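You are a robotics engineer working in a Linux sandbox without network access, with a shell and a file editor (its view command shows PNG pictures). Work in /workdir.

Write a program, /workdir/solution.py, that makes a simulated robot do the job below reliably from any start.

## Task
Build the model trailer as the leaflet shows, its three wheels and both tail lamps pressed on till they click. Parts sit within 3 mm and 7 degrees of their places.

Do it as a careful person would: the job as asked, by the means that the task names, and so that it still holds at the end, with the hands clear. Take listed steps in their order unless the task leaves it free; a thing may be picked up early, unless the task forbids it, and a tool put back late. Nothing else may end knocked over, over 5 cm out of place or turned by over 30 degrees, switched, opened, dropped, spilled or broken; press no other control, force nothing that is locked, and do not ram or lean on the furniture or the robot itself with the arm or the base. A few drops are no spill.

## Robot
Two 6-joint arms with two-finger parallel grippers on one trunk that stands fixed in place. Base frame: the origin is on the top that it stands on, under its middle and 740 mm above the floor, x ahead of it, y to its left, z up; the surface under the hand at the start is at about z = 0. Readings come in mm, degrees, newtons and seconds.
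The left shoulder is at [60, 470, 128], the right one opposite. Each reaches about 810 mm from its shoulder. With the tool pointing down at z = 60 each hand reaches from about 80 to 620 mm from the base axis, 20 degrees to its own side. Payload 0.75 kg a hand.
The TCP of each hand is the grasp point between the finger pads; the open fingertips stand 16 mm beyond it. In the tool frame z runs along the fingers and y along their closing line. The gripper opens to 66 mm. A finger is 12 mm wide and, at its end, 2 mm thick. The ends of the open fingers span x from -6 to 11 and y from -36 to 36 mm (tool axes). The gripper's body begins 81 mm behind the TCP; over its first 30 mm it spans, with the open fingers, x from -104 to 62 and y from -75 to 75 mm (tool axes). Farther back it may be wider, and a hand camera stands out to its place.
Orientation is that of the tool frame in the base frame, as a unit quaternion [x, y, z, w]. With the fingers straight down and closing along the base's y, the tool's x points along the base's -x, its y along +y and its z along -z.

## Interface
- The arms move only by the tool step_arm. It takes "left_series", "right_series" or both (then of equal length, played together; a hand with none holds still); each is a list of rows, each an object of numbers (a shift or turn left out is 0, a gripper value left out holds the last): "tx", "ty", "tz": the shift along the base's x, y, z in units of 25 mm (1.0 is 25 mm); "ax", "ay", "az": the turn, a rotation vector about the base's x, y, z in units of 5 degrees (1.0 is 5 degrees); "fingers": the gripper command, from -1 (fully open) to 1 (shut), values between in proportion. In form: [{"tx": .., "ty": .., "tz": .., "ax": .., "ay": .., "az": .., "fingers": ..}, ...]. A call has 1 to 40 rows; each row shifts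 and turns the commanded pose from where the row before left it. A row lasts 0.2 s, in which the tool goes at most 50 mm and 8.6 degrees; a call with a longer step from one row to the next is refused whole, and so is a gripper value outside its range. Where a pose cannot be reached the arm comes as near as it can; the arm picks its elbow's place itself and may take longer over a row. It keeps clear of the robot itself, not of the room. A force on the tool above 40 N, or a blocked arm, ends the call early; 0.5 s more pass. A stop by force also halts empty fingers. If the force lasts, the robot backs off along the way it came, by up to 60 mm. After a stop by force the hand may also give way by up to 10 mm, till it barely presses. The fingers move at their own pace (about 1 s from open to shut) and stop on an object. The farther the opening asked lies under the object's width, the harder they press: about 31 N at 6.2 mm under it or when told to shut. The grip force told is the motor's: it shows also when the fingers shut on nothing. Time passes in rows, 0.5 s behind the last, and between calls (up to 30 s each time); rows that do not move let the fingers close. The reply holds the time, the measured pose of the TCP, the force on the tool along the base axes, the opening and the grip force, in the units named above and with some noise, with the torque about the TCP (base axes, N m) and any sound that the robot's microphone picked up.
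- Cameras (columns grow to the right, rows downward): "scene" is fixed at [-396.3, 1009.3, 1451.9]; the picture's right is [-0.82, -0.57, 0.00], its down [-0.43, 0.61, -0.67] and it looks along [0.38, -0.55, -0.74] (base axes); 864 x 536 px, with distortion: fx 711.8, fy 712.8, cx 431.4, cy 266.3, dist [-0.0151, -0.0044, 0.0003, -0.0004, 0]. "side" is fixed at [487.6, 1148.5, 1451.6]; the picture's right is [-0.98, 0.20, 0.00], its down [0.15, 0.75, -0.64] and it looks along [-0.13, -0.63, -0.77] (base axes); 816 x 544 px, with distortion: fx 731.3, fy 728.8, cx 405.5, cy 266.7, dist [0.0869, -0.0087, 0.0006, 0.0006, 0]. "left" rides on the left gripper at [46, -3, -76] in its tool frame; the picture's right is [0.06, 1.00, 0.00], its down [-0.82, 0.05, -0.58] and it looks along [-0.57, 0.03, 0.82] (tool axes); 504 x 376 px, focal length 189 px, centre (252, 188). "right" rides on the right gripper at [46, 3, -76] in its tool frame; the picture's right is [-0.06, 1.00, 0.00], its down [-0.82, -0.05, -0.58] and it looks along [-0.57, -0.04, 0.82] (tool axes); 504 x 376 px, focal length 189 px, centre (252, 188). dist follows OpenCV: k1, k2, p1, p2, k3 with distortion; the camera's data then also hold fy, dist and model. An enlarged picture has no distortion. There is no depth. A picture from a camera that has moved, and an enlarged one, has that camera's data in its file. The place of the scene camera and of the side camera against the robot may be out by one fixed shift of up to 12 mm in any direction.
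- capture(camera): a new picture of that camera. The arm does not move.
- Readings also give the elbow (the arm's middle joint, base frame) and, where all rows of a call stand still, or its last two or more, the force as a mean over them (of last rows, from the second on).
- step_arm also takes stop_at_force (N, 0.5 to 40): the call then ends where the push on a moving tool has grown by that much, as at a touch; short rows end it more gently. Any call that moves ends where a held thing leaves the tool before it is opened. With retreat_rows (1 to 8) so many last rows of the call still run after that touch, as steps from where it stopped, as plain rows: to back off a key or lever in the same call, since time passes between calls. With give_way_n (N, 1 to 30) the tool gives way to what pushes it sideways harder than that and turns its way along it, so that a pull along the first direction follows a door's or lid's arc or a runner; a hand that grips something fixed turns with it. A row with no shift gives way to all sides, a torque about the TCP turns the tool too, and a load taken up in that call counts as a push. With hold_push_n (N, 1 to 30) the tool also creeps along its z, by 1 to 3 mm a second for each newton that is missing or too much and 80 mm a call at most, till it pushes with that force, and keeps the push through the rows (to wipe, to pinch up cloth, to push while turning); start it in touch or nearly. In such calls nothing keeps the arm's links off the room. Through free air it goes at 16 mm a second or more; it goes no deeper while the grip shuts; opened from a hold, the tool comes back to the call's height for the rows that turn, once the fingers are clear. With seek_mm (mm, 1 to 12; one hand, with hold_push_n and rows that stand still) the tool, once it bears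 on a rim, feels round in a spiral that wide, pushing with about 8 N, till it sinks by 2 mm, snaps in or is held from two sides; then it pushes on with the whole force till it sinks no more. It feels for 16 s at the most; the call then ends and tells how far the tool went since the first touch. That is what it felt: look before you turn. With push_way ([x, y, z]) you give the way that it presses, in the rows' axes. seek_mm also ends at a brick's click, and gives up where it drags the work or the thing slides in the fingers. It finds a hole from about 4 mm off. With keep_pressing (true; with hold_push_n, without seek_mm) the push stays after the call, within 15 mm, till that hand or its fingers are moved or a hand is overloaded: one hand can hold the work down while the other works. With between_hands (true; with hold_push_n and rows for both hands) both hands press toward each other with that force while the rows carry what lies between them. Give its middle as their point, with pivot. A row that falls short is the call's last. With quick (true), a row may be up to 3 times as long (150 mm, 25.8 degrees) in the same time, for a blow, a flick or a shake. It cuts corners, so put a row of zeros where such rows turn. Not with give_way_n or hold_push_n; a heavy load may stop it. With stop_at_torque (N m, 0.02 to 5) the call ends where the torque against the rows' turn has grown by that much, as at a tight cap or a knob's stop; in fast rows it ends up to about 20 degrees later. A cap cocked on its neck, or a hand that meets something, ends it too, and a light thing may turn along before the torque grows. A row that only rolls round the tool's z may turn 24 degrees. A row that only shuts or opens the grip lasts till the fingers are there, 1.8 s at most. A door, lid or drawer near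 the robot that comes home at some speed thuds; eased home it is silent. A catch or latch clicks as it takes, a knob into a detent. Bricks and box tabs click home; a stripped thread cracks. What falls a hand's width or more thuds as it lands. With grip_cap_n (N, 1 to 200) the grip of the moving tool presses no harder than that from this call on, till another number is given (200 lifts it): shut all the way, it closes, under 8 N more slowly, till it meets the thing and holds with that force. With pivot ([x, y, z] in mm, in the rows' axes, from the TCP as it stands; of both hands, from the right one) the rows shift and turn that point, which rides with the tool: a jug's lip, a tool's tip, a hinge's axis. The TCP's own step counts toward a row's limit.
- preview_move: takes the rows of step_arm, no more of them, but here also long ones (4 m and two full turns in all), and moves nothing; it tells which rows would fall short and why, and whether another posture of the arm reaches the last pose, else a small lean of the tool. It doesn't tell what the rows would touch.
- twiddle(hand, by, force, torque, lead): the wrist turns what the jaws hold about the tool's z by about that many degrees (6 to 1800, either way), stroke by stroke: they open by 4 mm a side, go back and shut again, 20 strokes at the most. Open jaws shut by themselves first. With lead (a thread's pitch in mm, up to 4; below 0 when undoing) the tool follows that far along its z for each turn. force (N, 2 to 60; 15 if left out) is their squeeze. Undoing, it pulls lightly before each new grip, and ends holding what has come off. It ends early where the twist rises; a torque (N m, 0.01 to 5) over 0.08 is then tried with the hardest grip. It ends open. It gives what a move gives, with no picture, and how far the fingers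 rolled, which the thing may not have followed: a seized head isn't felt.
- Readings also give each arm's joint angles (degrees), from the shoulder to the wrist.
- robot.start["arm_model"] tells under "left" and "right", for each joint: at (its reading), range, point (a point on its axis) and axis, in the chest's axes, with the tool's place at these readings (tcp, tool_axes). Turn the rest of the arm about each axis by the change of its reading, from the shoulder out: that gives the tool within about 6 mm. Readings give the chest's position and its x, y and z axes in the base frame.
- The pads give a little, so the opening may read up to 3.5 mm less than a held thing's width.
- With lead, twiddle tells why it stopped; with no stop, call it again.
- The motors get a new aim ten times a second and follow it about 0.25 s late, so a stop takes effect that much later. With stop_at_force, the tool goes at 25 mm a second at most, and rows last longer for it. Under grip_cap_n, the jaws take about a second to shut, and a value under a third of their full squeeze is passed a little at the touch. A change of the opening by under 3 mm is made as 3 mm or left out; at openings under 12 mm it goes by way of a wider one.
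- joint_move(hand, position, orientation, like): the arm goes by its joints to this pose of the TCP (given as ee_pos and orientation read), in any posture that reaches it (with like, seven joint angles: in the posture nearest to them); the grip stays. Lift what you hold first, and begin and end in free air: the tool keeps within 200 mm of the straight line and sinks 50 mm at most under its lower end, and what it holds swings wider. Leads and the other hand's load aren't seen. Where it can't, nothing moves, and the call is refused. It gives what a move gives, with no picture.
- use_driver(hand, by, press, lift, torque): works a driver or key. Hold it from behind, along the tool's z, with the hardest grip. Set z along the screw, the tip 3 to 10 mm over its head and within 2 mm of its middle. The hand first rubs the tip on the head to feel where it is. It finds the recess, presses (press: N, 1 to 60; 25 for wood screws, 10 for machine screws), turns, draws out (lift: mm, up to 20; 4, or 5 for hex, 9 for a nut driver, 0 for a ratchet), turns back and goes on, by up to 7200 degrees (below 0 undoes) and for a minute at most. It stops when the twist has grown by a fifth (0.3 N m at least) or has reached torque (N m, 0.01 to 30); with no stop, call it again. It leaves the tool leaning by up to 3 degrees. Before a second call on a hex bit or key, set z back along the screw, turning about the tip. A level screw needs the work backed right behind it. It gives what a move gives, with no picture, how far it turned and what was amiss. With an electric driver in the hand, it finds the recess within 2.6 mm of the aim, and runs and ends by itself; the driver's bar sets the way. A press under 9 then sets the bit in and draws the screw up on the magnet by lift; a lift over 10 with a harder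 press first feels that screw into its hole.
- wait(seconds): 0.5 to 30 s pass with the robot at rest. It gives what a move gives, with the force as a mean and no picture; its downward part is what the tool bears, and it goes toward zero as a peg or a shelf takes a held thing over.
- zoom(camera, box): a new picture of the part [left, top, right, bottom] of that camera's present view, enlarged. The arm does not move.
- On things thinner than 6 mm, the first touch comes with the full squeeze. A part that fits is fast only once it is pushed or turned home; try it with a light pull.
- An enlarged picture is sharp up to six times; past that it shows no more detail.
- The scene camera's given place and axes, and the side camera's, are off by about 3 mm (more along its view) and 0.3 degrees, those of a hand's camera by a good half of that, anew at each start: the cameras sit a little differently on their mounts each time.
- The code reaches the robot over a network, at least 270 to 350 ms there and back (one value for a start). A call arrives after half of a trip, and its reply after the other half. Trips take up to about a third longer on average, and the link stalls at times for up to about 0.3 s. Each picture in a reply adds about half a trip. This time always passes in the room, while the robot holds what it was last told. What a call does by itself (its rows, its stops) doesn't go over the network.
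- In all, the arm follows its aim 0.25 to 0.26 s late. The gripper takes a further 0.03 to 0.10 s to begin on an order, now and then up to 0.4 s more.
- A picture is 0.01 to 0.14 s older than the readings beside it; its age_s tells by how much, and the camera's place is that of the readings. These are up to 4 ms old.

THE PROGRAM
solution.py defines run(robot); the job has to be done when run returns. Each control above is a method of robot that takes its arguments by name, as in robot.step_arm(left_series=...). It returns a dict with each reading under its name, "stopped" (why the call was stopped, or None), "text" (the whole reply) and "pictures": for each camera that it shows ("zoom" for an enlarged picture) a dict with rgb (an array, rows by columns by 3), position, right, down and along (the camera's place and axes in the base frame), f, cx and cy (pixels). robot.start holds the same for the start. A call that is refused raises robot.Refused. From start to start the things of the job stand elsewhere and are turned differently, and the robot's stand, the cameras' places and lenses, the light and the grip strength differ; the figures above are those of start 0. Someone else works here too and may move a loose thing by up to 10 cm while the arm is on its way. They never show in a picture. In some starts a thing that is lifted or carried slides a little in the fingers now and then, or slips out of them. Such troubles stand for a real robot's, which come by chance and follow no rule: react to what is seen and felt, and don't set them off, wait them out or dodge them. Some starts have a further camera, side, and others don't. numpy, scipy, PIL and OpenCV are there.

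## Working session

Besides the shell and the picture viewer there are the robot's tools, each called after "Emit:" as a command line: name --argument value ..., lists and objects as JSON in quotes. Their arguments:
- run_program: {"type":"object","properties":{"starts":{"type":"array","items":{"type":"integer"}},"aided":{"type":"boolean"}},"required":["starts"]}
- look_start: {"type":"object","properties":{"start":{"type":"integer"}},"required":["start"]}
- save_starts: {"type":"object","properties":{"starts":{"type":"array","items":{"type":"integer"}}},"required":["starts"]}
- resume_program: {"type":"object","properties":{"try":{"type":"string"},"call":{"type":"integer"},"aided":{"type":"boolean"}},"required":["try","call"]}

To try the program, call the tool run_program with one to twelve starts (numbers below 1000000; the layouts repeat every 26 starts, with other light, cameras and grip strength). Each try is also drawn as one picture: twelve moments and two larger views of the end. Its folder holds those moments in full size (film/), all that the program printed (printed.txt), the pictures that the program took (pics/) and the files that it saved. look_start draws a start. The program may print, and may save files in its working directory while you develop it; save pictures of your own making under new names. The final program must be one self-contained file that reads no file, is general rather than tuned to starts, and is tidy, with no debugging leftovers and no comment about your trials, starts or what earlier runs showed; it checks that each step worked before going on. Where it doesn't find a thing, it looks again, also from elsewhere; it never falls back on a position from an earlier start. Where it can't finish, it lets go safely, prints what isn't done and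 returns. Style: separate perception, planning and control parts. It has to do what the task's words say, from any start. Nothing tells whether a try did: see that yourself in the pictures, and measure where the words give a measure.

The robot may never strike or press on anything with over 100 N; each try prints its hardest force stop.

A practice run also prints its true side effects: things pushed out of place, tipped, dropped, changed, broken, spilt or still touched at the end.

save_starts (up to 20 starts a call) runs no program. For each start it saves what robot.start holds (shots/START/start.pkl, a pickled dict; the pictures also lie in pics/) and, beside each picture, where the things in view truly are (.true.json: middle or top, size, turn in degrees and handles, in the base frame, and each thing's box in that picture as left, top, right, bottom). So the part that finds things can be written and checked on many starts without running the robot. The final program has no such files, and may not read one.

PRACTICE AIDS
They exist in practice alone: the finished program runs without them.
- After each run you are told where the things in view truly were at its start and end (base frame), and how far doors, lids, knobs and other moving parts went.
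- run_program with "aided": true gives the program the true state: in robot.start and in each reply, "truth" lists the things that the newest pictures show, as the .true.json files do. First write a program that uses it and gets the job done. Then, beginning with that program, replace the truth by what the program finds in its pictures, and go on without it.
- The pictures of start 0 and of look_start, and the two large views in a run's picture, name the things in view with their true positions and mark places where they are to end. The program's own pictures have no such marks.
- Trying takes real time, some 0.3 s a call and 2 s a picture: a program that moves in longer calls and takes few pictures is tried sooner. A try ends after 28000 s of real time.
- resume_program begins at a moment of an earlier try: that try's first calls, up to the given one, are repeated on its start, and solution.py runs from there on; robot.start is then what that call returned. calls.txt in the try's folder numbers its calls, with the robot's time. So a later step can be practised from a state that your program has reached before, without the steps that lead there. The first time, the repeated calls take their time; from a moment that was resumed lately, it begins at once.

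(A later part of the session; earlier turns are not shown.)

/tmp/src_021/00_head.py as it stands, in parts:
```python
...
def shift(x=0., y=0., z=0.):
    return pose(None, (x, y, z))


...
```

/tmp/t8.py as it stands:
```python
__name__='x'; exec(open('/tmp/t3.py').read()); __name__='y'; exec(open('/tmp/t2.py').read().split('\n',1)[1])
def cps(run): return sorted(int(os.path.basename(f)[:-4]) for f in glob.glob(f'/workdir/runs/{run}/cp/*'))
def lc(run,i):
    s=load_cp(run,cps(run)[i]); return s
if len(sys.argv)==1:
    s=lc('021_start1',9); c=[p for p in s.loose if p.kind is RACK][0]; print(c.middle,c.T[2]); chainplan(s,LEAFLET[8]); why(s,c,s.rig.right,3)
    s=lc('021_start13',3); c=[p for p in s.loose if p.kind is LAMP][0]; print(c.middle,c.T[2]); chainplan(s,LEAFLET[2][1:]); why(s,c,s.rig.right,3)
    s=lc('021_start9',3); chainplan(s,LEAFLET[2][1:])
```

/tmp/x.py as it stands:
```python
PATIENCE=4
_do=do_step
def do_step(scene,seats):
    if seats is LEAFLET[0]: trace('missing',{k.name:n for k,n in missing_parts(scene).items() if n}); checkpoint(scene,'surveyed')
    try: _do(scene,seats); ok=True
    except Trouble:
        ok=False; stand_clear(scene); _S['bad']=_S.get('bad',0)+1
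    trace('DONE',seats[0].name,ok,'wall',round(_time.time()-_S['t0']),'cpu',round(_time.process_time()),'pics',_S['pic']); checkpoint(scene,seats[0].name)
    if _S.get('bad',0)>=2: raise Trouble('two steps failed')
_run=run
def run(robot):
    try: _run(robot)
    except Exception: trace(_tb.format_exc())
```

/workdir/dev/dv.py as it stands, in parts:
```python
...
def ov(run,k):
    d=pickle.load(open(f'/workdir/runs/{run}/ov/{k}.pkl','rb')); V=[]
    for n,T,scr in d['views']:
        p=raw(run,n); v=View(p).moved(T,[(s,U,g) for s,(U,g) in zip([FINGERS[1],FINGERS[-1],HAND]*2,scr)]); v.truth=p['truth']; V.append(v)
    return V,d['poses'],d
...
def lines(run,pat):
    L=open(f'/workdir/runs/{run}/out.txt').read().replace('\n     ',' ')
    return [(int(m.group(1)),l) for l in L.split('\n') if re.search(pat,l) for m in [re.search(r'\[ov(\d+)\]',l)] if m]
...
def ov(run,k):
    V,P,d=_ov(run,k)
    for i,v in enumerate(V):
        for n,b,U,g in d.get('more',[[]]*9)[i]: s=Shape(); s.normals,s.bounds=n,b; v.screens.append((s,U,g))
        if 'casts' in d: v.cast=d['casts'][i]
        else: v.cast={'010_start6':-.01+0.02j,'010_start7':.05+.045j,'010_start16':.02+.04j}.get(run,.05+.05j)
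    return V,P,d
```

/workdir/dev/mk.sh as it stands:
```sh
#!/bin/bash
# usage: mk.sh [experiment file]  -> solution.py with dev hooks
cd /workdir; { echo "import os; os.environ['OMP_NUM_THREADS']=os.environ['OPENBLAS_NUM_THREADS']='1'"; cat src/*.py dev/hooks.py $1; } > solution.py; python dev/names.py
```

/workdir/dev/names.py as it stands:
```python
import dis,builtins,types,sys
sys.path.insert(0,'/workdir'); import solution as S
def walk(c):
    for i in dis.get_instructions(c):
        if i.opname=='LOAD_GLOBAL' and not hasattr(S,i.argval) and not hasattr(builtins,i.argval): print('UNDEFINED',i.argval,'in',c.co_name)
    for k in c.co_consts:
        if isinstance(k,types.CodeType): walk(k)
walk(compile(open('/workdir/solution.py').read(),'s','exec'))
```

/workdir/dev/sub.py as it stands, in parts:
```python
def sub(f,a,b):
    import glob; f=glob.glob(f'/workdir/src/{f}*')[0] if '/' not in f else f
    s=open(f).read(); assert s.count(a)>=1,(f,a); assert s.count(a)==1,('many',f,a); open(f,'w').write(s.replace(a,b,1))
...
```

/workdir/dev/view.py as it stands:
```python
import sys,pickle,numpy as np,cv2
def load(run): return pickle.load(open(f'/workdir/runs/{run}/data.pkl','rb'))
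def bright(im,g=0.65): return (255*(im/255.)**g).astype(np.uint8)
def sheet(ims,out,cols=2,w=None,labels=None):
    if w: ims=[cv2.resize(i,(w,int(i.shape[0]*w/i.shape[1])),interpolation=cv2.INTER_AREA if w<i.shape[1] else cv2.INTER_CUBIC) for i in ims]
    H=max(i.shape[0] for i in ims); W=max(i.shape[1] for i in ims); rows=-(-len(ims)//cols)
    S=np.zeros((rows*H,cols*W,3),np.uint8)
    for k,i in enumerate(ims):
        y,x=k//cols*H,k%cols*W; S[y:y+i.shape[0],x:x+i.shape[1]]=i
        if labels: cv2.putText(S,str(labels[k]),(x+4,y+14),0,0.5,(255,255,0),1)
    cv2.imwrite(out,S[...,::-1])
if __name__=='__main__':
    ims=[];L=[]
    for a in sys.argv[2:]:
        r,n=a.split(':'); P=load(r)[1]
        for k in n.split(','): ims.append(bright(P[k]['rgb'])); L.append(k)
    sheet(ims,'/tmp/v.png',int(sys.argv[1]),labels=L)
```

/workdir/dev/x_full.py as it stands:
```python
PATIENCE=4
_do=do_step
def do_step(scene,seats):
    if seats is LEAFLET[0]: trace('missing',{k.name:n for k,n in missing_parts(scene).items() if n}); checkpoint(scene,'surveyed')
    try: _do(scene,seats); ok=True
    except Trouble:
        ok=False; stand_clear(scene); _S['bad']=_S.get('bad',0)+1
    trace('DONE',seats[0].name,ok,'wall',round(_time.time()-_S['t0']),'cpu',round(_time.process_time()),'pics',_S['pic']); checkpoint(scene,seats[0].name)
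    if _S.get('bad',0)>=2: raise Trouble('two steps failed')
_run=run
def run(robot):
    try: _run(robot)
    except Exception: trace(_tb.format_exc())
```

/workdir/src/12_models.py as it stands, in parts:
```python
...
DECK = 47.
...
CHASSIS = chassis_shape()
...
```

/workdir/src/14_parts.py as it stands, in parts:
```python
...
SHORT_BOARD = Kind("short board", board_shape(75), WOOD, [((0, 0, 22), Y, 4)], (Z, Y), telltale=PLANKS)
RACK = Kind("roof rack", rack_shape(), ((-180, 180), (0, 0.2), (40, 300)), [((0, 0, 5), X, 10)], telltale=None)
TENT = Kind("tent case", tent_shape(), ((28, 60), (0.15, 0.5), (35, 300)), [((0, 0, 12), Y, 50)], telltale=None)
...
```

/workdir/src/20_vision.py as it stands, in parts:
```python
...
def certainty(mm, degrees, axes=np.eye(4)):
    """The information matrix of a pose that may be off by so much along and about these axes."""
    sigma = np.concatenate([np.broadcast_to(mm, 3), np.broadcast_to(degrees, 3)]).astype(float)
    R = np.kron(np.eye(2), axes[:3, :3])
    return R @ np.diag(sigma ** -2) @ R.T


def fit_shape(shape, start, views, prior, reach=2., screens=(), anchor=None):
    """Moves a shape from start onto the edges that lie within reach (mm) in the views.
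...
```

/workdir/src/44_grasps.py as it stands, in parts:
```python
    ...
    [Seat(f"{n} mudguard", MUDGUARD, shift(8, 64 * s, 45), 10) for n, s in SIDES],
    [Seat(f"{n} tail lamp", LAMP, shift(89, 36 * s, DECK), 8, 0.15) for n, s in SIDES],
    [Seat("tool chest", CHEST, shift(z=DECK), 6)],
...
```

```bash
cd /workdir; cat src/40_control.py src/42_routes.py; cat /tmp/t2.py /tmp/t3.py; cat dev/sub.py dev/o.sh dev/f.sh
```

```text
# =============================================================================
# Control: moving soft arms with friction to where they should be
# =============================================================================

OPEN = 66.
SOFTNESS = np.array([0.3, 0.17, 0.15, 0.8, 0.7, 2.])
FRICTION = np.array([0.28, 0.27, 0.33, 0.15, 0.12, 0.42])
FRICTION_PER_LOAD = 0.07
SURE_FRICTION = np.array([0.8, 0.85, 0.8, 0.5, 0.35, 0.6])
FINE = np.array([False, True, False, True, True, True])


def finger_order(gap):
    return float(np.clip(1 - 2 * gap / OPEN, -1, 1))


class Rig:
    """The link to the robot; every reply brings both arms up to date."""

    def __init__(self, robot):
        self.robot = robot
        self.left, self.right = self.arms = Arm(self, "left", 1), Arm(self, "right", -1)
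        self.left.other, self.right.other = self.right, self.left
        self.clicks, self.room = 0, room_shape(450)
        for arm in self.arms:
            arm.relax()

    def call(self, tool, **arguments):
        try:
            reply = getattr(self.robot, tool)(**arguments)
        except self.robot.Refused as refusal:
            raise Trouble(f"{tool} was refused: {refusal}") from refusal
        if "left_ee_pos" in reply:
            for arm in self.arms:
                arm.note(reply)
        self.clicks += sum(str(reply.get("heard")).count(sound) for sound in ("snap", "click"))
        return reply

    def step(self, rows):
        """Plays the rows of one arm, or as many of both."""
        reply = self.call("step_arm", **{f"{arm.name}_series": [row for row, _ in rows[arm]] for arm in rows})
        for arm in rows:
            arm.aim = rows[arm][-1][1]
        if reply["stopped"] or "out of reach" in reply["text"]:
            for arm in rows:
                arm.aim = arm.command(arm.q, 0)
                arm.relax()
            raise Trouble(f"the robot stopped: {reply['stopped'] or 'out of reach'}")


class Arm:
    """One arm. q holds the joint angles as read and aim those last commanded; poses are true ones,
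    as far as the calibration knows the errors of the readings."""

    def __init__(self, rig, name, side):
        self.rig, self.name, self.side = rig, name, side
        self.other = self.held = None
        self.shoulder = np.array([60., 470. * side, 128.])
        self.note(rig.robot.start)
        self.aim = self.command(self.q, 0)
        self.lens = View(rig.robot.start["pictures"][name])
        self.cast, self.outlook = self.lens.grey(), np.eye(4)
        self.calibration = Calibration(self.shoulder, inv(chain(self.shoulder, self.q)[0]) @ self.lens.given)

    def note(self, reply):
        def reading(what):
            return np.array(reply[f"{self.name}_{what}"], float)

        read = pose(Rotation.from_quat(reading("orientation")).as_matrix(), reading("ee_pos"))
        self.q = joints_for(self.shoulder, read)
        self.gap = float(reading("finger_gap"))
        self.force = reading("contact_force")

    @property
    def tool(self):
        return self.calibration.tool(self.q)

    def joints(self, T):
        return self.calibration.joints(T)

    def command(self, q, way, force=np.zeros(3)):
        """The aim that brings the joints to q when they move this way (-1 to 1 each)."""
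        weight, push = joint_loads(self.shoulder, q, force)
        band = FRICTION + FRICTION_PER_LOAD * np.abs(weight - push)
        return q + SOFTNESS * (push - weight) + way * band

    def rows(self, aims):
        """The rows of step_arm that take the aim through these joint angles, each with where it ends."""
        rows = []
        last, before = self.aim, chain(self.shoulder, self.aim)[0]
        for aim in aims:
            step = difference(before, chain(self.shoulder, aim)[0])
            count = int(max(norm(step[:3]) / 45, norm(step[3:]) / 8)) + 1
            for q in np.linspace(last, aim, count + 1)[1:]:
                after = chain(self.shoulder, q)[0]
                step = np.round(difference(before, after) / np.repeat([25, 5], 3), 6)
                rows.append((dict(zip(("tx", "ty", "tz", "ax", "ay", "az"), step.tolist())), q))
                before = after
            last = aim
        return rows

    def play(self, aims, gap=None):
        rows = self.rows(aims)
        if gap is not None:
            rows[0][0]["fingers"] = finger_order(gap)
        for k in range(0, len(rows), 40):
            self.rig.step({self: rows[k:k + 40]})

    def follow(self, path, gap=None, rest=1):
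        """Moves through a list of joint angles, and rests there for some rows."""
        ways = np.clip(np.diff([self.q] + list(path), axis=0) / 0.02, -1, 1)
        aims = [self.command(q, way) for q, way in zip(path, ways)]
        self.way = ways[-1]
        self.play(aims + aims[-1:] * rest, gap)

    def line(self, *goals, step=10., gap=None):
        """Moves the tool straight from pose to pose, by so many mm a row."""
        path = []
        for start, goal in zip((self.tool, *goals), goals):
            way = difference(start, goal)
            count = int(max(norm(way[:3]) / step, norm(way[3:]) / 6)) + 1
            shares = [min(0.5 / count, 1.5 / (norm(way) + 1e-6))] + list(np.arange(1, count + 1) / count)
            path += [self.joints(nudged(start, way * share)) for share in shares]
        self.follow(path, gap)

    def inch(self, point, *steps):
        """Nudges a point of the tool by small steps, one after the other. The base and the elbow,
        whose steps are coarse, are left stuck in their friction."""
        _, places, axes = chain(self.shoulder, self.q + self.calibration.errors[Calibration.JOINTS])
        slopes = np.hstack([np.cross(axes, point - places) * RAD, 0.2 * axes])[FINE].T
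        band = self.command(self.q, 1) - self.command(self.q, 0)
        aims = [self.aim]
        for step in steps:
            change = np.zeros(6)
            change[FINE] = np.linalg.lstsq(slopes, step * np.repeat([1, 0.2], 3), rcond=None)[0]
            way = np.clip(self.way + change / (0.15 * band + 0.03), -1, 1) * FINE
            aims.append(aims[-1] + change + band * (way - self.way) * np.where(FINE, SURE_FRICTION, 1))
            self.way = way
        self.play(aims[1:] + aims[-1:])

    def pushing(self, goal, forces):
        """The aims that press toward a pose with each of these forces."""
        q = self.joints(goal)
        self.way = np.clip((self.joints(shift(*unit(forces[-1])) @ goal) - q) / 0.03, -1, 1)
        return [self.command(q, self.way, force) for force in forces]

    def renew_aim(self):
        """Tells the robot the aim outright, since the one that it sums up from rows drifts."""
        T = chain(self.shoulder, self.aim)[0]
        with contextlib.suppress(Trouble):
            self.rig.call("joint_move", hand=self.name, position=T[:3, 3].tolist(),
                          orientation=Rotation.from_matrix(T[:3, :3]).as_quat().tolist())

    def relax(self):
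        """Sets the aim so that the arm stays where it is and presses on nothing."""
        self.way = np.zeros(6)
        aim = self.command(self.q, self.way)
        if not np.allclose(aim, self.aim):
            self.play([(aim + self.aim) / 2, aim])
        self.renew_aim()

    def grip(self, gap):
        self.rig.step({self: [({"fingers": finger_order(gap)}, self.aim)]})


# =============================================================================
# Planning: clear ways for the hands
# =============================================================================

DOWN = np.diag([-1., 1, -1, 1])
LOOSE_TOP = 60.


HAND_POINTS = np.vstack([lattice((-25, 25), (-75, -40, 0, 40, 75), (-81, -111)),
                         lattice((-104, -65), (-30, 0, 30), (-85, -140)),
                         lattice((62,), (-15, 15), (-70, -111)),
                         lattice((-35, 35), (-35, 35), (-150, -190, -230))])


@functools.lru_cache(64)
def finger_points(gap, backs=(0, 3, 7, 12, 18, 25, 33, 42, 52, 62)):
    corners = np.array([finger_corners(back) for back in backs])
    points = np.concatenate([corners + share * (corners[:, ::-1] - corners) for share in (0, 0.2, 0.4)])
    points = points.reshape(-1, 3) + Y * gap / 2
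    return np.vstack([points, points * (1, -1, 1)])


@functools.lru_cache(64)
def hand_points(gap):
    fingers = np.vstack([finger_corners(back) for back in (0, 30, 60)]) + Y * gap / 2
    return np.vstack([HAND_POINTS, fingers, fingers * (1, -1, 1)])


def within_reach(arm, T, reach=594.):
    """T, drawn toward the shoulder as far as the arm's length asks."""
    wrist = apply(T, -LINKS[5][:3, 3]) - arm.shoulder
    excess = norm(wrist[:2]) - np.sqrt(max(reach ** 2 - wrist[2] ** 2, 0))
    return shift(*-max(excess, 0) * unit(wrist[:2])) @ T


def elbow_room(arm, T, load=()):
    """How far the hand at T, with these points of its load, is from the room and the other hand."""
    points = apply(T, np.vstack([hand_points(arm.gap), *load]))
    others = apply(arm.other.tool, hand_points(arm.other.gap))
    return min(arm.rig.room.clearance(points).min(), cdist(points, others).min() - 15)


def viewpoint(arm, target, bearing, slant, distance, roll=0., offset=20.):
    """The tool pose whose camera sees a target at offset degrees from the fingers' direction. It
    looks slant degrees off the vertical and bearing degrees off the line from the shoulder."""
    line = np.asarray(target, float) - arm.shoulder
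    sight = rot_z(np.arctan2(line[1], line[0]) / RAD + bearing) @ rot_y(-slant) @ DOWN @ rot_z(roll)
    return shift(*target) @ sight @ shift(z=-distance) @ rot_y(offset) @ shift(*-arm.calibration.mount[:3, 3])


def vantage(arm, target, slant, distance):
    """A pose that the arm reaches and whose camera sees a target at about this slant, if there is one."""
    tilts = sorted(itertools.product(range(-30, 61, 10), (0, 40, -40)), key=lambda t: abs(t[0]) + abs(t[1]) / 2)
    for more, bearing in tilts:
        T = viewpoint(arm, target, bearing, slant + more, distance, offset=10)
        if abs(slant + more) < 60 and leeway(arm.shoulder, arm.joints(T)) > 0 and elbow_room(arm, T) > 20:
            return T
    return None


def route(arm, goal, floor, load=()):
    """Joint angles that lead to a pose: up till everything is above floor, across, and down."""
    points = np.vstack([hand_points(OPEN), *load])

    def raised(T, height):
        return within_reach(arm, shift(z=max(0, height - apply(T, points)[:, 2].min())) @ T)

    def rise(T, height):
        lift = raised(T, height)[2, 3] - T[2, 3]
        return [arm.joints(within_reach(arm, shift(z=z) @ T)) for z in np.linspace(0, lift, int(lift / 20 + 1.99))[1:]]

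    def sweep(a, b, height):
        count = int((np.abs(b - a) / (4, 4, 5, 7, 7, 7)).max()) + 1
        path = []
        for q in np.linspace(a, b, count + 1)[1:]:
            higher = arm.joints(raised(arm.calibration.tool(q), height - 3))
            path.append(q + wrap(higher - q))
        return path

    best = None
    for height, tuck in ((0, 0), (0, 25), (50, 0), (50, 25), (50, 45), (120, 45)):
        up = [arm.q] + rise(arm.tool, floor + height)
        down = rise(goal, floor + height)[::-1] + [arm.joints(goal)]
        middle = (up[-1] + down[0]) / 2 + np.array([0, -0.8, 1, 0, -0.2, 0]) * tuck
        across = sweep(up[-1], middle, floor + height) + sweep(middle, down[0], floor + height)
        room = [min(elbow_room(arm, arm.calibration.tool(q), load), 15 + 5 * leeway(arm.shoulder, q))
                for q in [up[-1]] + across]
        if best is None or min(room) > best[0]:
            best = min(room), up[1:] + across + down[1:]
        if min(room) >= min(15, room[0], room[-1]) - 1:
            break
    return best[1]


exec(open('/workdir/dev/dv.py').read())
def why(s,c,arm,top=14):
    R=[]
    for g in GRASPS[c.kind]:
      for S in c.kind.symmetries[:2]:
        T=c.T@S@g.T
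        if T[2,2]<-0.5:
            gaps=(g.width,pick_opening(g)); poses=[T,T@shift(z=-40),shift(z=30)@T]; floor=min(c.points[:,2].min(),6)
            v=[4*(apply(T,finger_points(gaps[1]))[:,2].min()-floor),apply(T,HAND_POINTS)[:,2].min()-15-floor,min(leeway(arm.shoulder,arm.joints(U)) for U in poses)/2,arm.rig.room.least_clearance(np.vstack([apply(U,hand_points(OPEN)) for U in poses]),25)/2-3,hand_room(T,gaps,s.obstacles(c.middle,c))]
            R.append((min(v),f'{g.point} {g.width} z{T[:3,2]} x{T[:3,0]} {np.round(v,1)} q{arm.joints(T).round()}'))
    for r in sorted(R,key=lambda r:-r[0])[:top]: print(r[1])
if __name__=='__main__':
    s=restore(None,'021_start9',sorted(int(os.path.basename(f)[:-4]) for f in glob.glob('/workdir/runs/021_start9/cp/*'))[3])
    print([(p.kind.name,p.middle.round()) for p in s.loose if p.middle[1]<0])
    c=[p for p in s.loose if p.kind is LAMP][0]; print(yaw_of(c.T)); why(s,c,s.rig.right,10)
__name__='x'; exec(open('/tmp/t1.py').read())
def chainplan(s,seats,n=5):
    for _ in range(n):
        t=time.time()
        try: plan,seat=plan_move(s,seats)
        except Trouble as e: print('  TROUBLE',e); return
        print('  ',plan.part.kind.name,plan.part.middle.round(),plan.part.T[2,:3],'->',seat and seat.name,plan.arm.name,plan.grasp.point,plan.grasp.width,(plan.source@plan.grasp.T)[:3,2],(plan.target@plan.grasp.T)[:3,2],plan.target[:3,3].round(),plan.target[2,:3],'%.1fs'%(time.time()-t))
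        if seat: return
        plan.part.T=plan.target
if __name__=='x' and len(sys.argv)>1:
  for run,n in (('019_start8',390),('019_start3',581)):
    s=load_cp(run,n); s.chassis=s.work_pose
    c=[p for p in s.loose if p.kind is CAN and p.middle[2]<10][0]
    s.loose=[p for p in s.loose if p.kind is not CAN]+[c]; print(run)
    chainplan(s,LEAFLET[4][:2])
def sub(f,a,b):
    import glob; f=glob.glob(f'/workdir/src/{f}*')[0] if '/' not in f else f
    s=open(f).read(); assert s.count(a)>=1,(f,a); assert s.count(a)==1,('many',f,a); open(f,'w').write(s.replace(a,b,1))
def cut(f,a,b,new):
    import glob; f=glob.glob(f'/workdir/src/{f}*')[0] if '/' not in f else f
    s=open(f).read(); i=s.index(a); j=s.index(b,i+1) if b else len(s); open(f,'w').write(s[:i]+new+s[j:])
#!/bin/bash
# o.sh run start [grep pattern] [width]
grep -v "joints allow\|CHECKPOINT" /workdir/runs/$(printf %03d $1)_start$2/out.txt | grep -E "${3:-.}" | sed -E 's/ +/ /g; s/\[ /[/g; s/ \]/]/g; s/([^0-9])0\./\1./g' | cut -c1-${4:-170}
f () 
{ 
    dev/o.sh $R $1 . 200 | awk -F'[# ]' -v a=$2 -v b=$3 '$2>=a && $2<=b' | grep -v "nofind\|survey\|align" | sed -E 's/\[[.0-9]+ [.0-9]+\] moved.*\[ov/[ov/' | cut -c1-140
}
```

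```bash
cd /workdir; cat > /tmp/e.py <<'E'
exec(open('/workdir/dev/sub.py').read())
sub('44','LAMP, shift(89, 36 * s, DECK), 8, 0.15)','LAMP, shift(89, 36 * s, DECK - 0.5), 8.5, 0.45)')
sub('14','[((0, 0, 5), X, 10)], telltale=None)','[((0, 0, 5), X, 10), ((0, 0, 6), X, 10)], telltale=None)')
E
python /tmp/e.py; grep -n "TIP\b" src/1*.py | head -5; sed -n 1,93p src/12_models.py; time python /tmp/t8.py
```

```text
src/12_models.py:43:TIP = 16.2
src/12_models.py:49:    return np.array([(x, y, TIP - back) for x, y in ((x1, y0), (x1, y1), (x0, y1), (x0, y0))])
src/12_models.py:58:    s.solid(list(faces) + [Z], [(-FAR, n @ p) for n, p in zip(faces, tip)] + [(-60, TIP)], M)
def mirrors(sx=(1, -1), sy=(1, -1)):
    return [np.diag([a, b, 1., 1.]) for a in sx for b in sy]


# The chassis frame lies on the table under the middle of the four posts, with x to the rear.
DECK = 47.
AXLE = shift(8, 0, 28)
TRAILER_TOP = 90.
CHASSIS_MIDDLE = np.array([-57, 0, DECK])


def chassis_shape():
    s = Shape(2.5)
    s.box((-114, -48, 41), (96, 48, DECK), 0.7)
    for y in range(-30, 31, 10):
        s.line((-68, y, DECK + 0.1), (68, y, DECK + 0.1), Z, Z, kind=GROOVE)
    s.pocket((25.5, 17.5), (22.5, 14.5), DECK, 53)
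    for M in mirrors():
        s.box((70, 38, DECK), (80, 48, 79), 0.5, "-x -y", M)
        for a, b in ((-5, -2.4), (2.4, 5)):
            s.box((64, 43 + a, DECK), (70, 43 + b, 79), 0.4, "+x", M)
            s.box((75 + a, 32, DECK), (75 + b, 38, 79), 0.4, "+y", M)
        s.rod(2.4, 79, 90, M @ shift(75, 43))
        s.box((33, 48, 41), (45, 74, 45), 0.6, "-y", shift(8) @ M)
        s.rod(2.4, 45, 53, shift(8) @ M @ shift(39, 64))
    for M in mirrors(sx=(1,)):
        s.pocket((10.5, 17.5), (7.5, 15), DECK, 57, M @ shift(-99, 30.5))
        s.box((-7, 0, -7), (7, 53.8, 7), 1.2, "-y", AXLE @ M)
        s.box((87, 32, DECK), (91, 40, 55), 0.5, "", M)
        for x in (82, -100):
            s.rod(2.5, 2, 41, M @ shift(x, 34))
            s.ring(6, 2, T=M @ shift(x, 34))
    s.box_edges((-13, -13, DECK), (13, 13, 57), 1.0, "-y +y", shift(-99))
    s.ring(10.35, 57, 1, -1, 0.3, T=shift(-99))
    s.block((-13, -13, DECK), (13, 13, 56.7), shift(-99))
    s.box((-191, -6, 35), (-114, 6, 45), 1., "+x -x")
    s.box((-152, -8, 31), (-136, 8, 46.8), 1.2)
    s.ring(6, 2, T=shift(-178))
    s.block((-210, -6, 33), (-191, 6, 54))
    return s


TIP = 16.2


def finger_corners(back):
    """The corners of a finger's cross section, so far behind its tip."""
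    x0, x1, y0, y1 = -2 - 0.37 * back, 8.1 + 0.19 * back, 0.1 * back, 1.56 + 0.46 * back
    return np.array([(x, y, TIP - back) for x, y in ((x1, y0), (x1, y1), (x0, y1), (x0, y0))])


def finger_shape(side):
    """One finger in the tool frame, with its tip on the middle plane."""
    s = Shape(1.5)
    M = np.diag([1., side, 1., 1.])
    tip, root = finger_corners(0), finger_corners(20)
    faces = unit(np.cross(root - tip, np.roll(tip, -1, 0) - tip))
    s.solid(list(faces) + [Z], [(-FAR, n @ p) for n, p in zip(faces, tip)] + [(-60, TIP)], M)
    s.block((-20, 6, -56), (28, 26, -42), M)
    for k in range(4):
        s.line(tip[k], root[k], faces[k - 1], faces[k], T=M)
        s.line(tip[k - 1], tip[k], faces[k - 1], Z, T=M, weight=2)
    return s


def hand_shape():
    """The gripper's rail, its bracket and the wrist."""
    s = Shape()
    s.block((-25, -75, -112), (25, 75, -81))
    s.block((-104, -30, -140), (0, 30, -85))
    s.block((-35, -35, -230), (35, 35, -112))
    return s


def room_shape(stand):
    """What stands round the job: the trunk, the arms' bases, any wall beside the table, and the
    leaflet's stand with its foot at this x."""
    s = Shape()
    s.drum(26, 0, 1000)
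    s.drum(54, 0, 60)
    for side in (1, -1):
        s.drum(65, 0, 170, shift(60, 470 * side))
        s.drum(112, 0, 94, shift(60, 470 * side))
        s.solid([side * Y], [(625, FAR)])
    s.solid([unit((1, 0, -0.4)), Y, Z], [(0, FAR), (-300, 280), (0, 340)], shift(stand))
    return s


CHASSIS = chassis_shape()
FINGERS = {side: finger_shape(side) for side in (1, -1)}
HAND = hand_shape()


[ 130.  -160.     6.5] [0. 0. 1. 0.]
   roof rack [ 130. -160.    6.] [0. 0. 1.] -> roof rack right [0. 0. 6.] 10 [ 0.  0. -1.] [ 0.  0. -1.] [249.  22.  79.] [0. 0. 1.] 0.2s
[0. 0. 6.] 10 z[ 0.  0. -1.] x[-0. -1.  0.] [ 3.2 72.  15.5  9.5 10. ] q[ 78.   8. 125.  -2.  46. -11.]
[0. 0. 6.] 10 z[ 0.  0. -1.] x[ 0. -1.  0.] [ 3.2 72.  15.5  9.5 10. ] q[ 78.   8. 125.  -2.  46. -11.]
[0. 0. 6.] 10 z[ 0.  0. -1.] x[0. 1. 0.] [ 3.2 72.   1.5  9.5 10. ] q[ 78.   7. 126.  -2.  45. 168.]
[118.14 -26.78  14.96] [ 0.    1.   -0.   14.96]
  TROUBLE no grasp takes the right tail lamp to its place
[0. 0. 8.] 12 z[ 0. -0. -1.] x[-0.95 -0.32 -0.  ] [15.2 75.  15.8  9.5  8.2] q[84. 27. 92. -4. 61. 65.]
[0. 0. 8.] 12 z[ 0. -0. -1.] x[-0.95 -0.32 -0.  ] [15.2 75.  15.8  9.5  8.2] q[84. 27. 92. -4. 61. 65.]
[0. 0. 8.] 12 z[ 0.12  0.04 -0.99] x[-0.94 -0.32 -0.13] [12.7 66.6 14.6  5.8 10. ] q[ 87.  25.  96. -13.  57.  73.]
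   tail lamp [ 197. -529.   13.] [-0.  0.  1.] -> None right [ 2.8  0.  10.5] 18 [-0.13  0.03 -0.99] [-0.07 -0.11 -0.99] [ 180. -130.    0.] [0. 0. 1.] 12.0s
   tail lamp [ 180. -130.    8.] [0. 0. 1.] -> right tail lamp right [ 2.8  0.  10.5] 18 [ 0.13  0.22 -0.97] [ 0.26  0.   -0.97] [156. -10.  46.] [0. 0. 1.] 0.8s
real	0m26.089s
user	0m26.009s
sys	0m0.060s
```

```bash
cd /workdir; cat /tmp/t6.py; cat dev/hooks.py
```

```text
exec(open('/workdir/dev/dv.py').read())
import collections
KN={k.name:k for k in KINDS}
def weakest(f,eps=0.01):
    A=np.zeros((3,3));B=A.copy()
    for o in f.outlines:
        sc=o.view.f/np.median((apply(f.T,o.places)-o.view.T[:3,3])@o.view.T[:3,2])
        t=o.match(f.T,max(0.7,0.15*sc))[1]; n=unit(o.slopes(f.T)[:,:3]); w=o.weights*np.where(o.crease&(o.kinds==CORNER),0.3,1)
        A+=(n.T*w*t)@n; B+=(n.T*w)@n
    A+=eps*np.trace(A)*np.eye(3); B+=eps*np.trace(B)*np.eye(3)
    return np.linalg.eigvals(np.linalg.solve(B,A)).real.min()/f.outlines[0].shape.clarity
D=collections.defaultdict(list)
for st in (1,2,5,6,8,9,13):
    run=f'021_start{st}'; kind=None
    for l in open(f'/workdir/runs/{run}/out.txt').read().replace('\n     ',' ').split('\n'):
        m=re.search(r'=== plan ('+'|'.join(KN)+')',l)
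        if m: held=KN[m.group(1)]
        m=re.search(r's (found|refit|gauge) .*\[ov(\d+)\]',l)
        if not m: continue
        k=int(m.group(2))
        if m.group(1)=='gauge' and k%2 and st!=8: continue
        V,P,d=ov(run,k); kind=held if m.group(1)=='gauge' else KN[d['a'][1]]
        if m.group(1)=='gauge':
            for v in V: v.doubt=0.3
        f=fit_shape(kind.shape,P[-1],V,certainty(0.1,0.1),0.5)
        if f.count: D[m.group(1),kind.name].append((weakest(f),f.support,f'{st}:{k}'))
for k in sorted(D):
    v=sorted(D[k]); a=np.array([x[:2] for x in v])
    print(k,len(v),'med',np.median(a,0),'low:',' '.join('%.2f/%.2f@%s'%x for x in v[:5]).replace('0.','.'))
# development hooks: appended to the sources for practice runs only
import os as _os, pickle as _pickle, time as _time, traceback as _tb
np.set_printoptions(precision=2,suppress=True,linewidth=220)
_S=dict(n=0,t=0.,pic=0,t0=_time.time(),truth={},k=0)
def _fmt(a):
    if isinstance(a,(float,np.floating)): return f'{a:.2f}'
    return str(a)
def trace(*a,view=None,items=(),views=(),dump=None):
    tag=''
    vs=([view] if view is not None else [])+list(views)
    if vs or dump is not None:
        _os.makedirs('ov',exist_ok=True); _S['k']+=1; tag=f" [ov{_S['k']}]"
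    if vs:
        ims=[]
        for v in vs:
            im=(255*(v.rgb/255.)**0.65).astype(np.uint8)
            for shape,T in items:
                o=Outline(shape,T,v.moved(v.T,[s for s in v.screens if s[0] is not shape]),[(s,U,0.) for s,U in items if U is not T])
                if len(o.places)==0: continue
                o.measure(T,4); e,t=o.match(T,1.0)
                for p,w in zip(o.origin,t): cv2.circle(im,(int(p[0]*16),int(p[1]*16)),12,(0,255,0) if w>0.5 else (255,0,0),-1,cv2.LINE_AA,4)
            ims.append(cv2.resize(im,(504,376)))
        cv2.imwrite(f"ov/{_S['k']}.jpg",np.hstack(ims)[...,::-1])
    if vs or dump is not None:
        _pickle.dump(dict(a=[_fmt(x) for x in a],views=[(v.pic,v.T,[(U,g) for s,U,g in v.screens[:6]]) for v in vs],more=[[(s.normals,s.bounds,U,g) for s,U,g in v.screens[6:]] for v in vs],poses=[T for s,T in items],dump=dump,casts=[v.cast for v in vs]),open(f"ov/{_S['k']}.pkl",'wb'))
    open('out.txt','a').write(f"#{_S['n']} {_S['t']:.0f}s "+' '.join(_fmt(x) for x in a)+tag+'\n')
_call=Rig.call
def _logged(self,tool,**kw):
    _S['n']+=1
    try: r=_call(self,tool,**kw)
    except Trouble as e: trace('REFUSED',e); raise
    _S['t']=r.get('time',_S['t'])
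    for t in r.get('truth') or []: _S['truth'].setdefault(t['name'],{})[_S['n']]=_S['truth'].get(t['name'],{}).get(_S['n'],[])+[t]
    for p in (r.get('pictures') or {}).values():
        _S['pic']+=1; _os.makedirs('raw',exist_ok=True); p['pic']=_S['pic']
        q=dict(p); q['rgb']=cv2.imencode('.png',np.asarray(p['rgb']))[1]; q['truth']=r.get('truth'); _pickle.dump(q,open(f"raw/{_S['pic']}.pkl",'wb'))
    extra=[l for l in r['text'].split('\n') if not l.startswith(('time','left_','right_','chest','taken','truth','left joints','right joints','stopped in','stops so'))]
    if (extra or r['stopped']) and tool not in('zoom','capture'): trace('TEXT',r['stopped'],' | '.join(extra)[:400])
    if 'left_ee_pos' in r:
        with open('log.pkl','ab') as f: _pickle.dump((_S['n'],tool,kw,{k:v for k,v in r.items() if k not in('pictures','truth','text')}),f)
    return r
Rig.call=_logged
_vinit=View.__init__
def _vi(self,p,*a): _vinit(self,p,*a); self.pic=p.get('pic')
View.__init__=_vi
def snap(b,point,half=110,cam='side',name='snap'):
    v=View(b.rig.robot.start['pictures'][cam]) if cam in b.rig.robot.start.get('pictures',{}) else _S['fixed'][cam]
    c=v.project(point); h=half*v.f/norm(v.T[:3,3]-point)
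    r=b.rig.call('zoom',camera=cam,box=[c[0]-1.34*h,c[1]-h,c[0]+1.34*h,c[1]+h]); trace(name,view=View(r['pictures']['zoom']))
def record(*a):
    with open('moves.pkl','ab') as f: _pickle.dump((_S['n'],)+a,f)
class _P(_pickle.Pickler):
    def persistent_id(self,o):
        if isinstance(o,Kind): return ('kind',o.name)
        if isinstance(o,Seat) and o in SEATS: return ('seat',o.name)
        if isinstance(o,type) and o.__name__ in globals() and globals()[o.__name__] is o and o.__module__==__name__: return ('class',o.__name__)
        if o is CHASSIS: return ('class','CHASSIS')
        if o is _S.get('robot'): return ('robot','')
class _U(_pickle.Unpickler):
    def persistent_load(self,p):
        if p[0]=='kind': return [k for k in globals().values() if isinstance(k,Kind) and k.name==p[1]][0]
        if p[0]=='seat': return [k for k in SEATS if k.name==p[1]][0]
        return globals()[p[1]] if p[0]=='class' else _S.get('robot')
def checkpoint(b,name):
    rig=b.arms[0].rig; _S['robot']=rig.robot; _os.makedirs('cp',exist_ok=True)
    _S.setdefault('fixed',{c:View(p) for c,p in rig.robot.start.get('pictures',{}).items() if c in('side','scene')})
    for v in list(_S['fixed'].values())+[a.lens for a in rig.arms]: v.rgb=v.smooth=v.tones=None
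    with open(f"cp/{_S['n']}.pkl",'wb') as f: _P(f).dump((b,{k:_S[k] for k in('n','t','fixed','truth')}))
    trace('CHECKPOINT',name)
def restore(robot,run,n):
    _S['robot']=robot
    b,s=_U(open(f'/workdir/runs/{run}/cp/{n}.pkl','rb')).load(); _S.update(s); return b
_NAMES={'wheel':'trailer wheel','mudguard':'trailer mudguard','tool chest':'model tool chest','jerry can':'jerry can','gas bottle':'model gas bottle','long board':'long side board','short board':'short end board','roof rack':'roof rack','tent case':'roof tent case'}
```

```bash
cd /workdir; cat > /tmp/t9.py <<'E'
exec(open('/workdir/dev/dv.py').read())
for st in (1,5,9,13):
    run=f'021_start{st}'; out=[]
    for k,l in lines(run,' sight '):
        V,P,d=ov(run,k); f=fit_shape(CHASSIS,P[0],V,certainty(20,5),1.5); out.append('%s>%.2f'%(d['a'][2],f.support))
    print(st,' '.join(out).replace('0.','.'))
E
python /tmp/t9.py; sed -n 1,77p src/25_calib.py | grep -n -A16 "def fit_fingers"; df -h /workdir | tail -1; du -sh runs/* | sort -h | tail -5
```

```text
1 .84>.84 .88>.88 .84>.84 .89>.89 .88>.88 .86>.86 .91>.92 .85>.86 .82>.82 .85>.86 .89>.89 .88>.88 .84>.84 .82>.82 .86>.86 .90>.90
5 .86>.86 .90>.90 .89>.89 .90>.90 .88>.88 .90>.90 .92>.92 .88>.88 .82>.82 .84>.85 .86>.86 .87>.87 .82>.82 .81>.81 .85>.85 .87>.87
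9 .84>.84 .92>.91 .92>.92 .93>.93 .94>.94 .90>.90 .91>.91 .92>.92 .77>.77 .81>.81 .89>.89 .86>.87 .86>.86 .81>.81 .77>.77 .88>.88
13 .77>.78 .90>.90 .84>.84 .87>.87 .86>.86 .86>.86 .90>.90 .84>.84 .87>.87 .87>.87 .92>.92 .89>.88 .88>.88 .84>.84 .87>.87 .93>.93
33:    def fit_fingers(self, finger_views):
34-        """Finds the camera's place on the hand from (view, opening) pairs of the fingers."""
35-        views = {side: [view.moved(shift(0, -side * gap / 2) @ self.given_mount, ()) for view, gap in finger_views]
36-                 for side in FINGERS}
37-        prior = certainty(3, 0.02)
38-        T = np.eye(4)
39-        for reach in (4, 1.5, 1):
40-            fits = [fit_shape(FINGERS[side], T, views[side], prior, reach) for side in FINGERS]
41-            total = prior + sum(f.information for f in fits)
42-            T = nudged(T, np.linalg.solve(total, sum(f.information @ difference(T, f.T) for f in fits)))
43-        if min(f.support for f in fits) < 0.6:
44-            return False
45-        self.camera_shift = -T[:3, 3]
46-        self.set(self.errors)
47-        return True
48-
49-
/dev/vda        252G  7.7G   74G  10% /
447M	runs/021_start8
480M	runs/019_start11
499M	runs/021_start13
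519M	runs/021_start1
545M	runs/019_start14
```

```bash
cd /workdir; cp dev/x_full.py /tmp/x.py; sed -i "s/'pics',_S\['pic'\])/'pics',_S['pic'],'MB',__import__('resource').getrusage(0).ru_maxrss\/\/1024)/" /tmp/x.py; cp /tmp/x.py dev/x_full.py; dev/mk.sh /tmp/x.py; rm -rf /tmp/src_022; cp -r src /tmp/src_022
```

```text
(no output)
```

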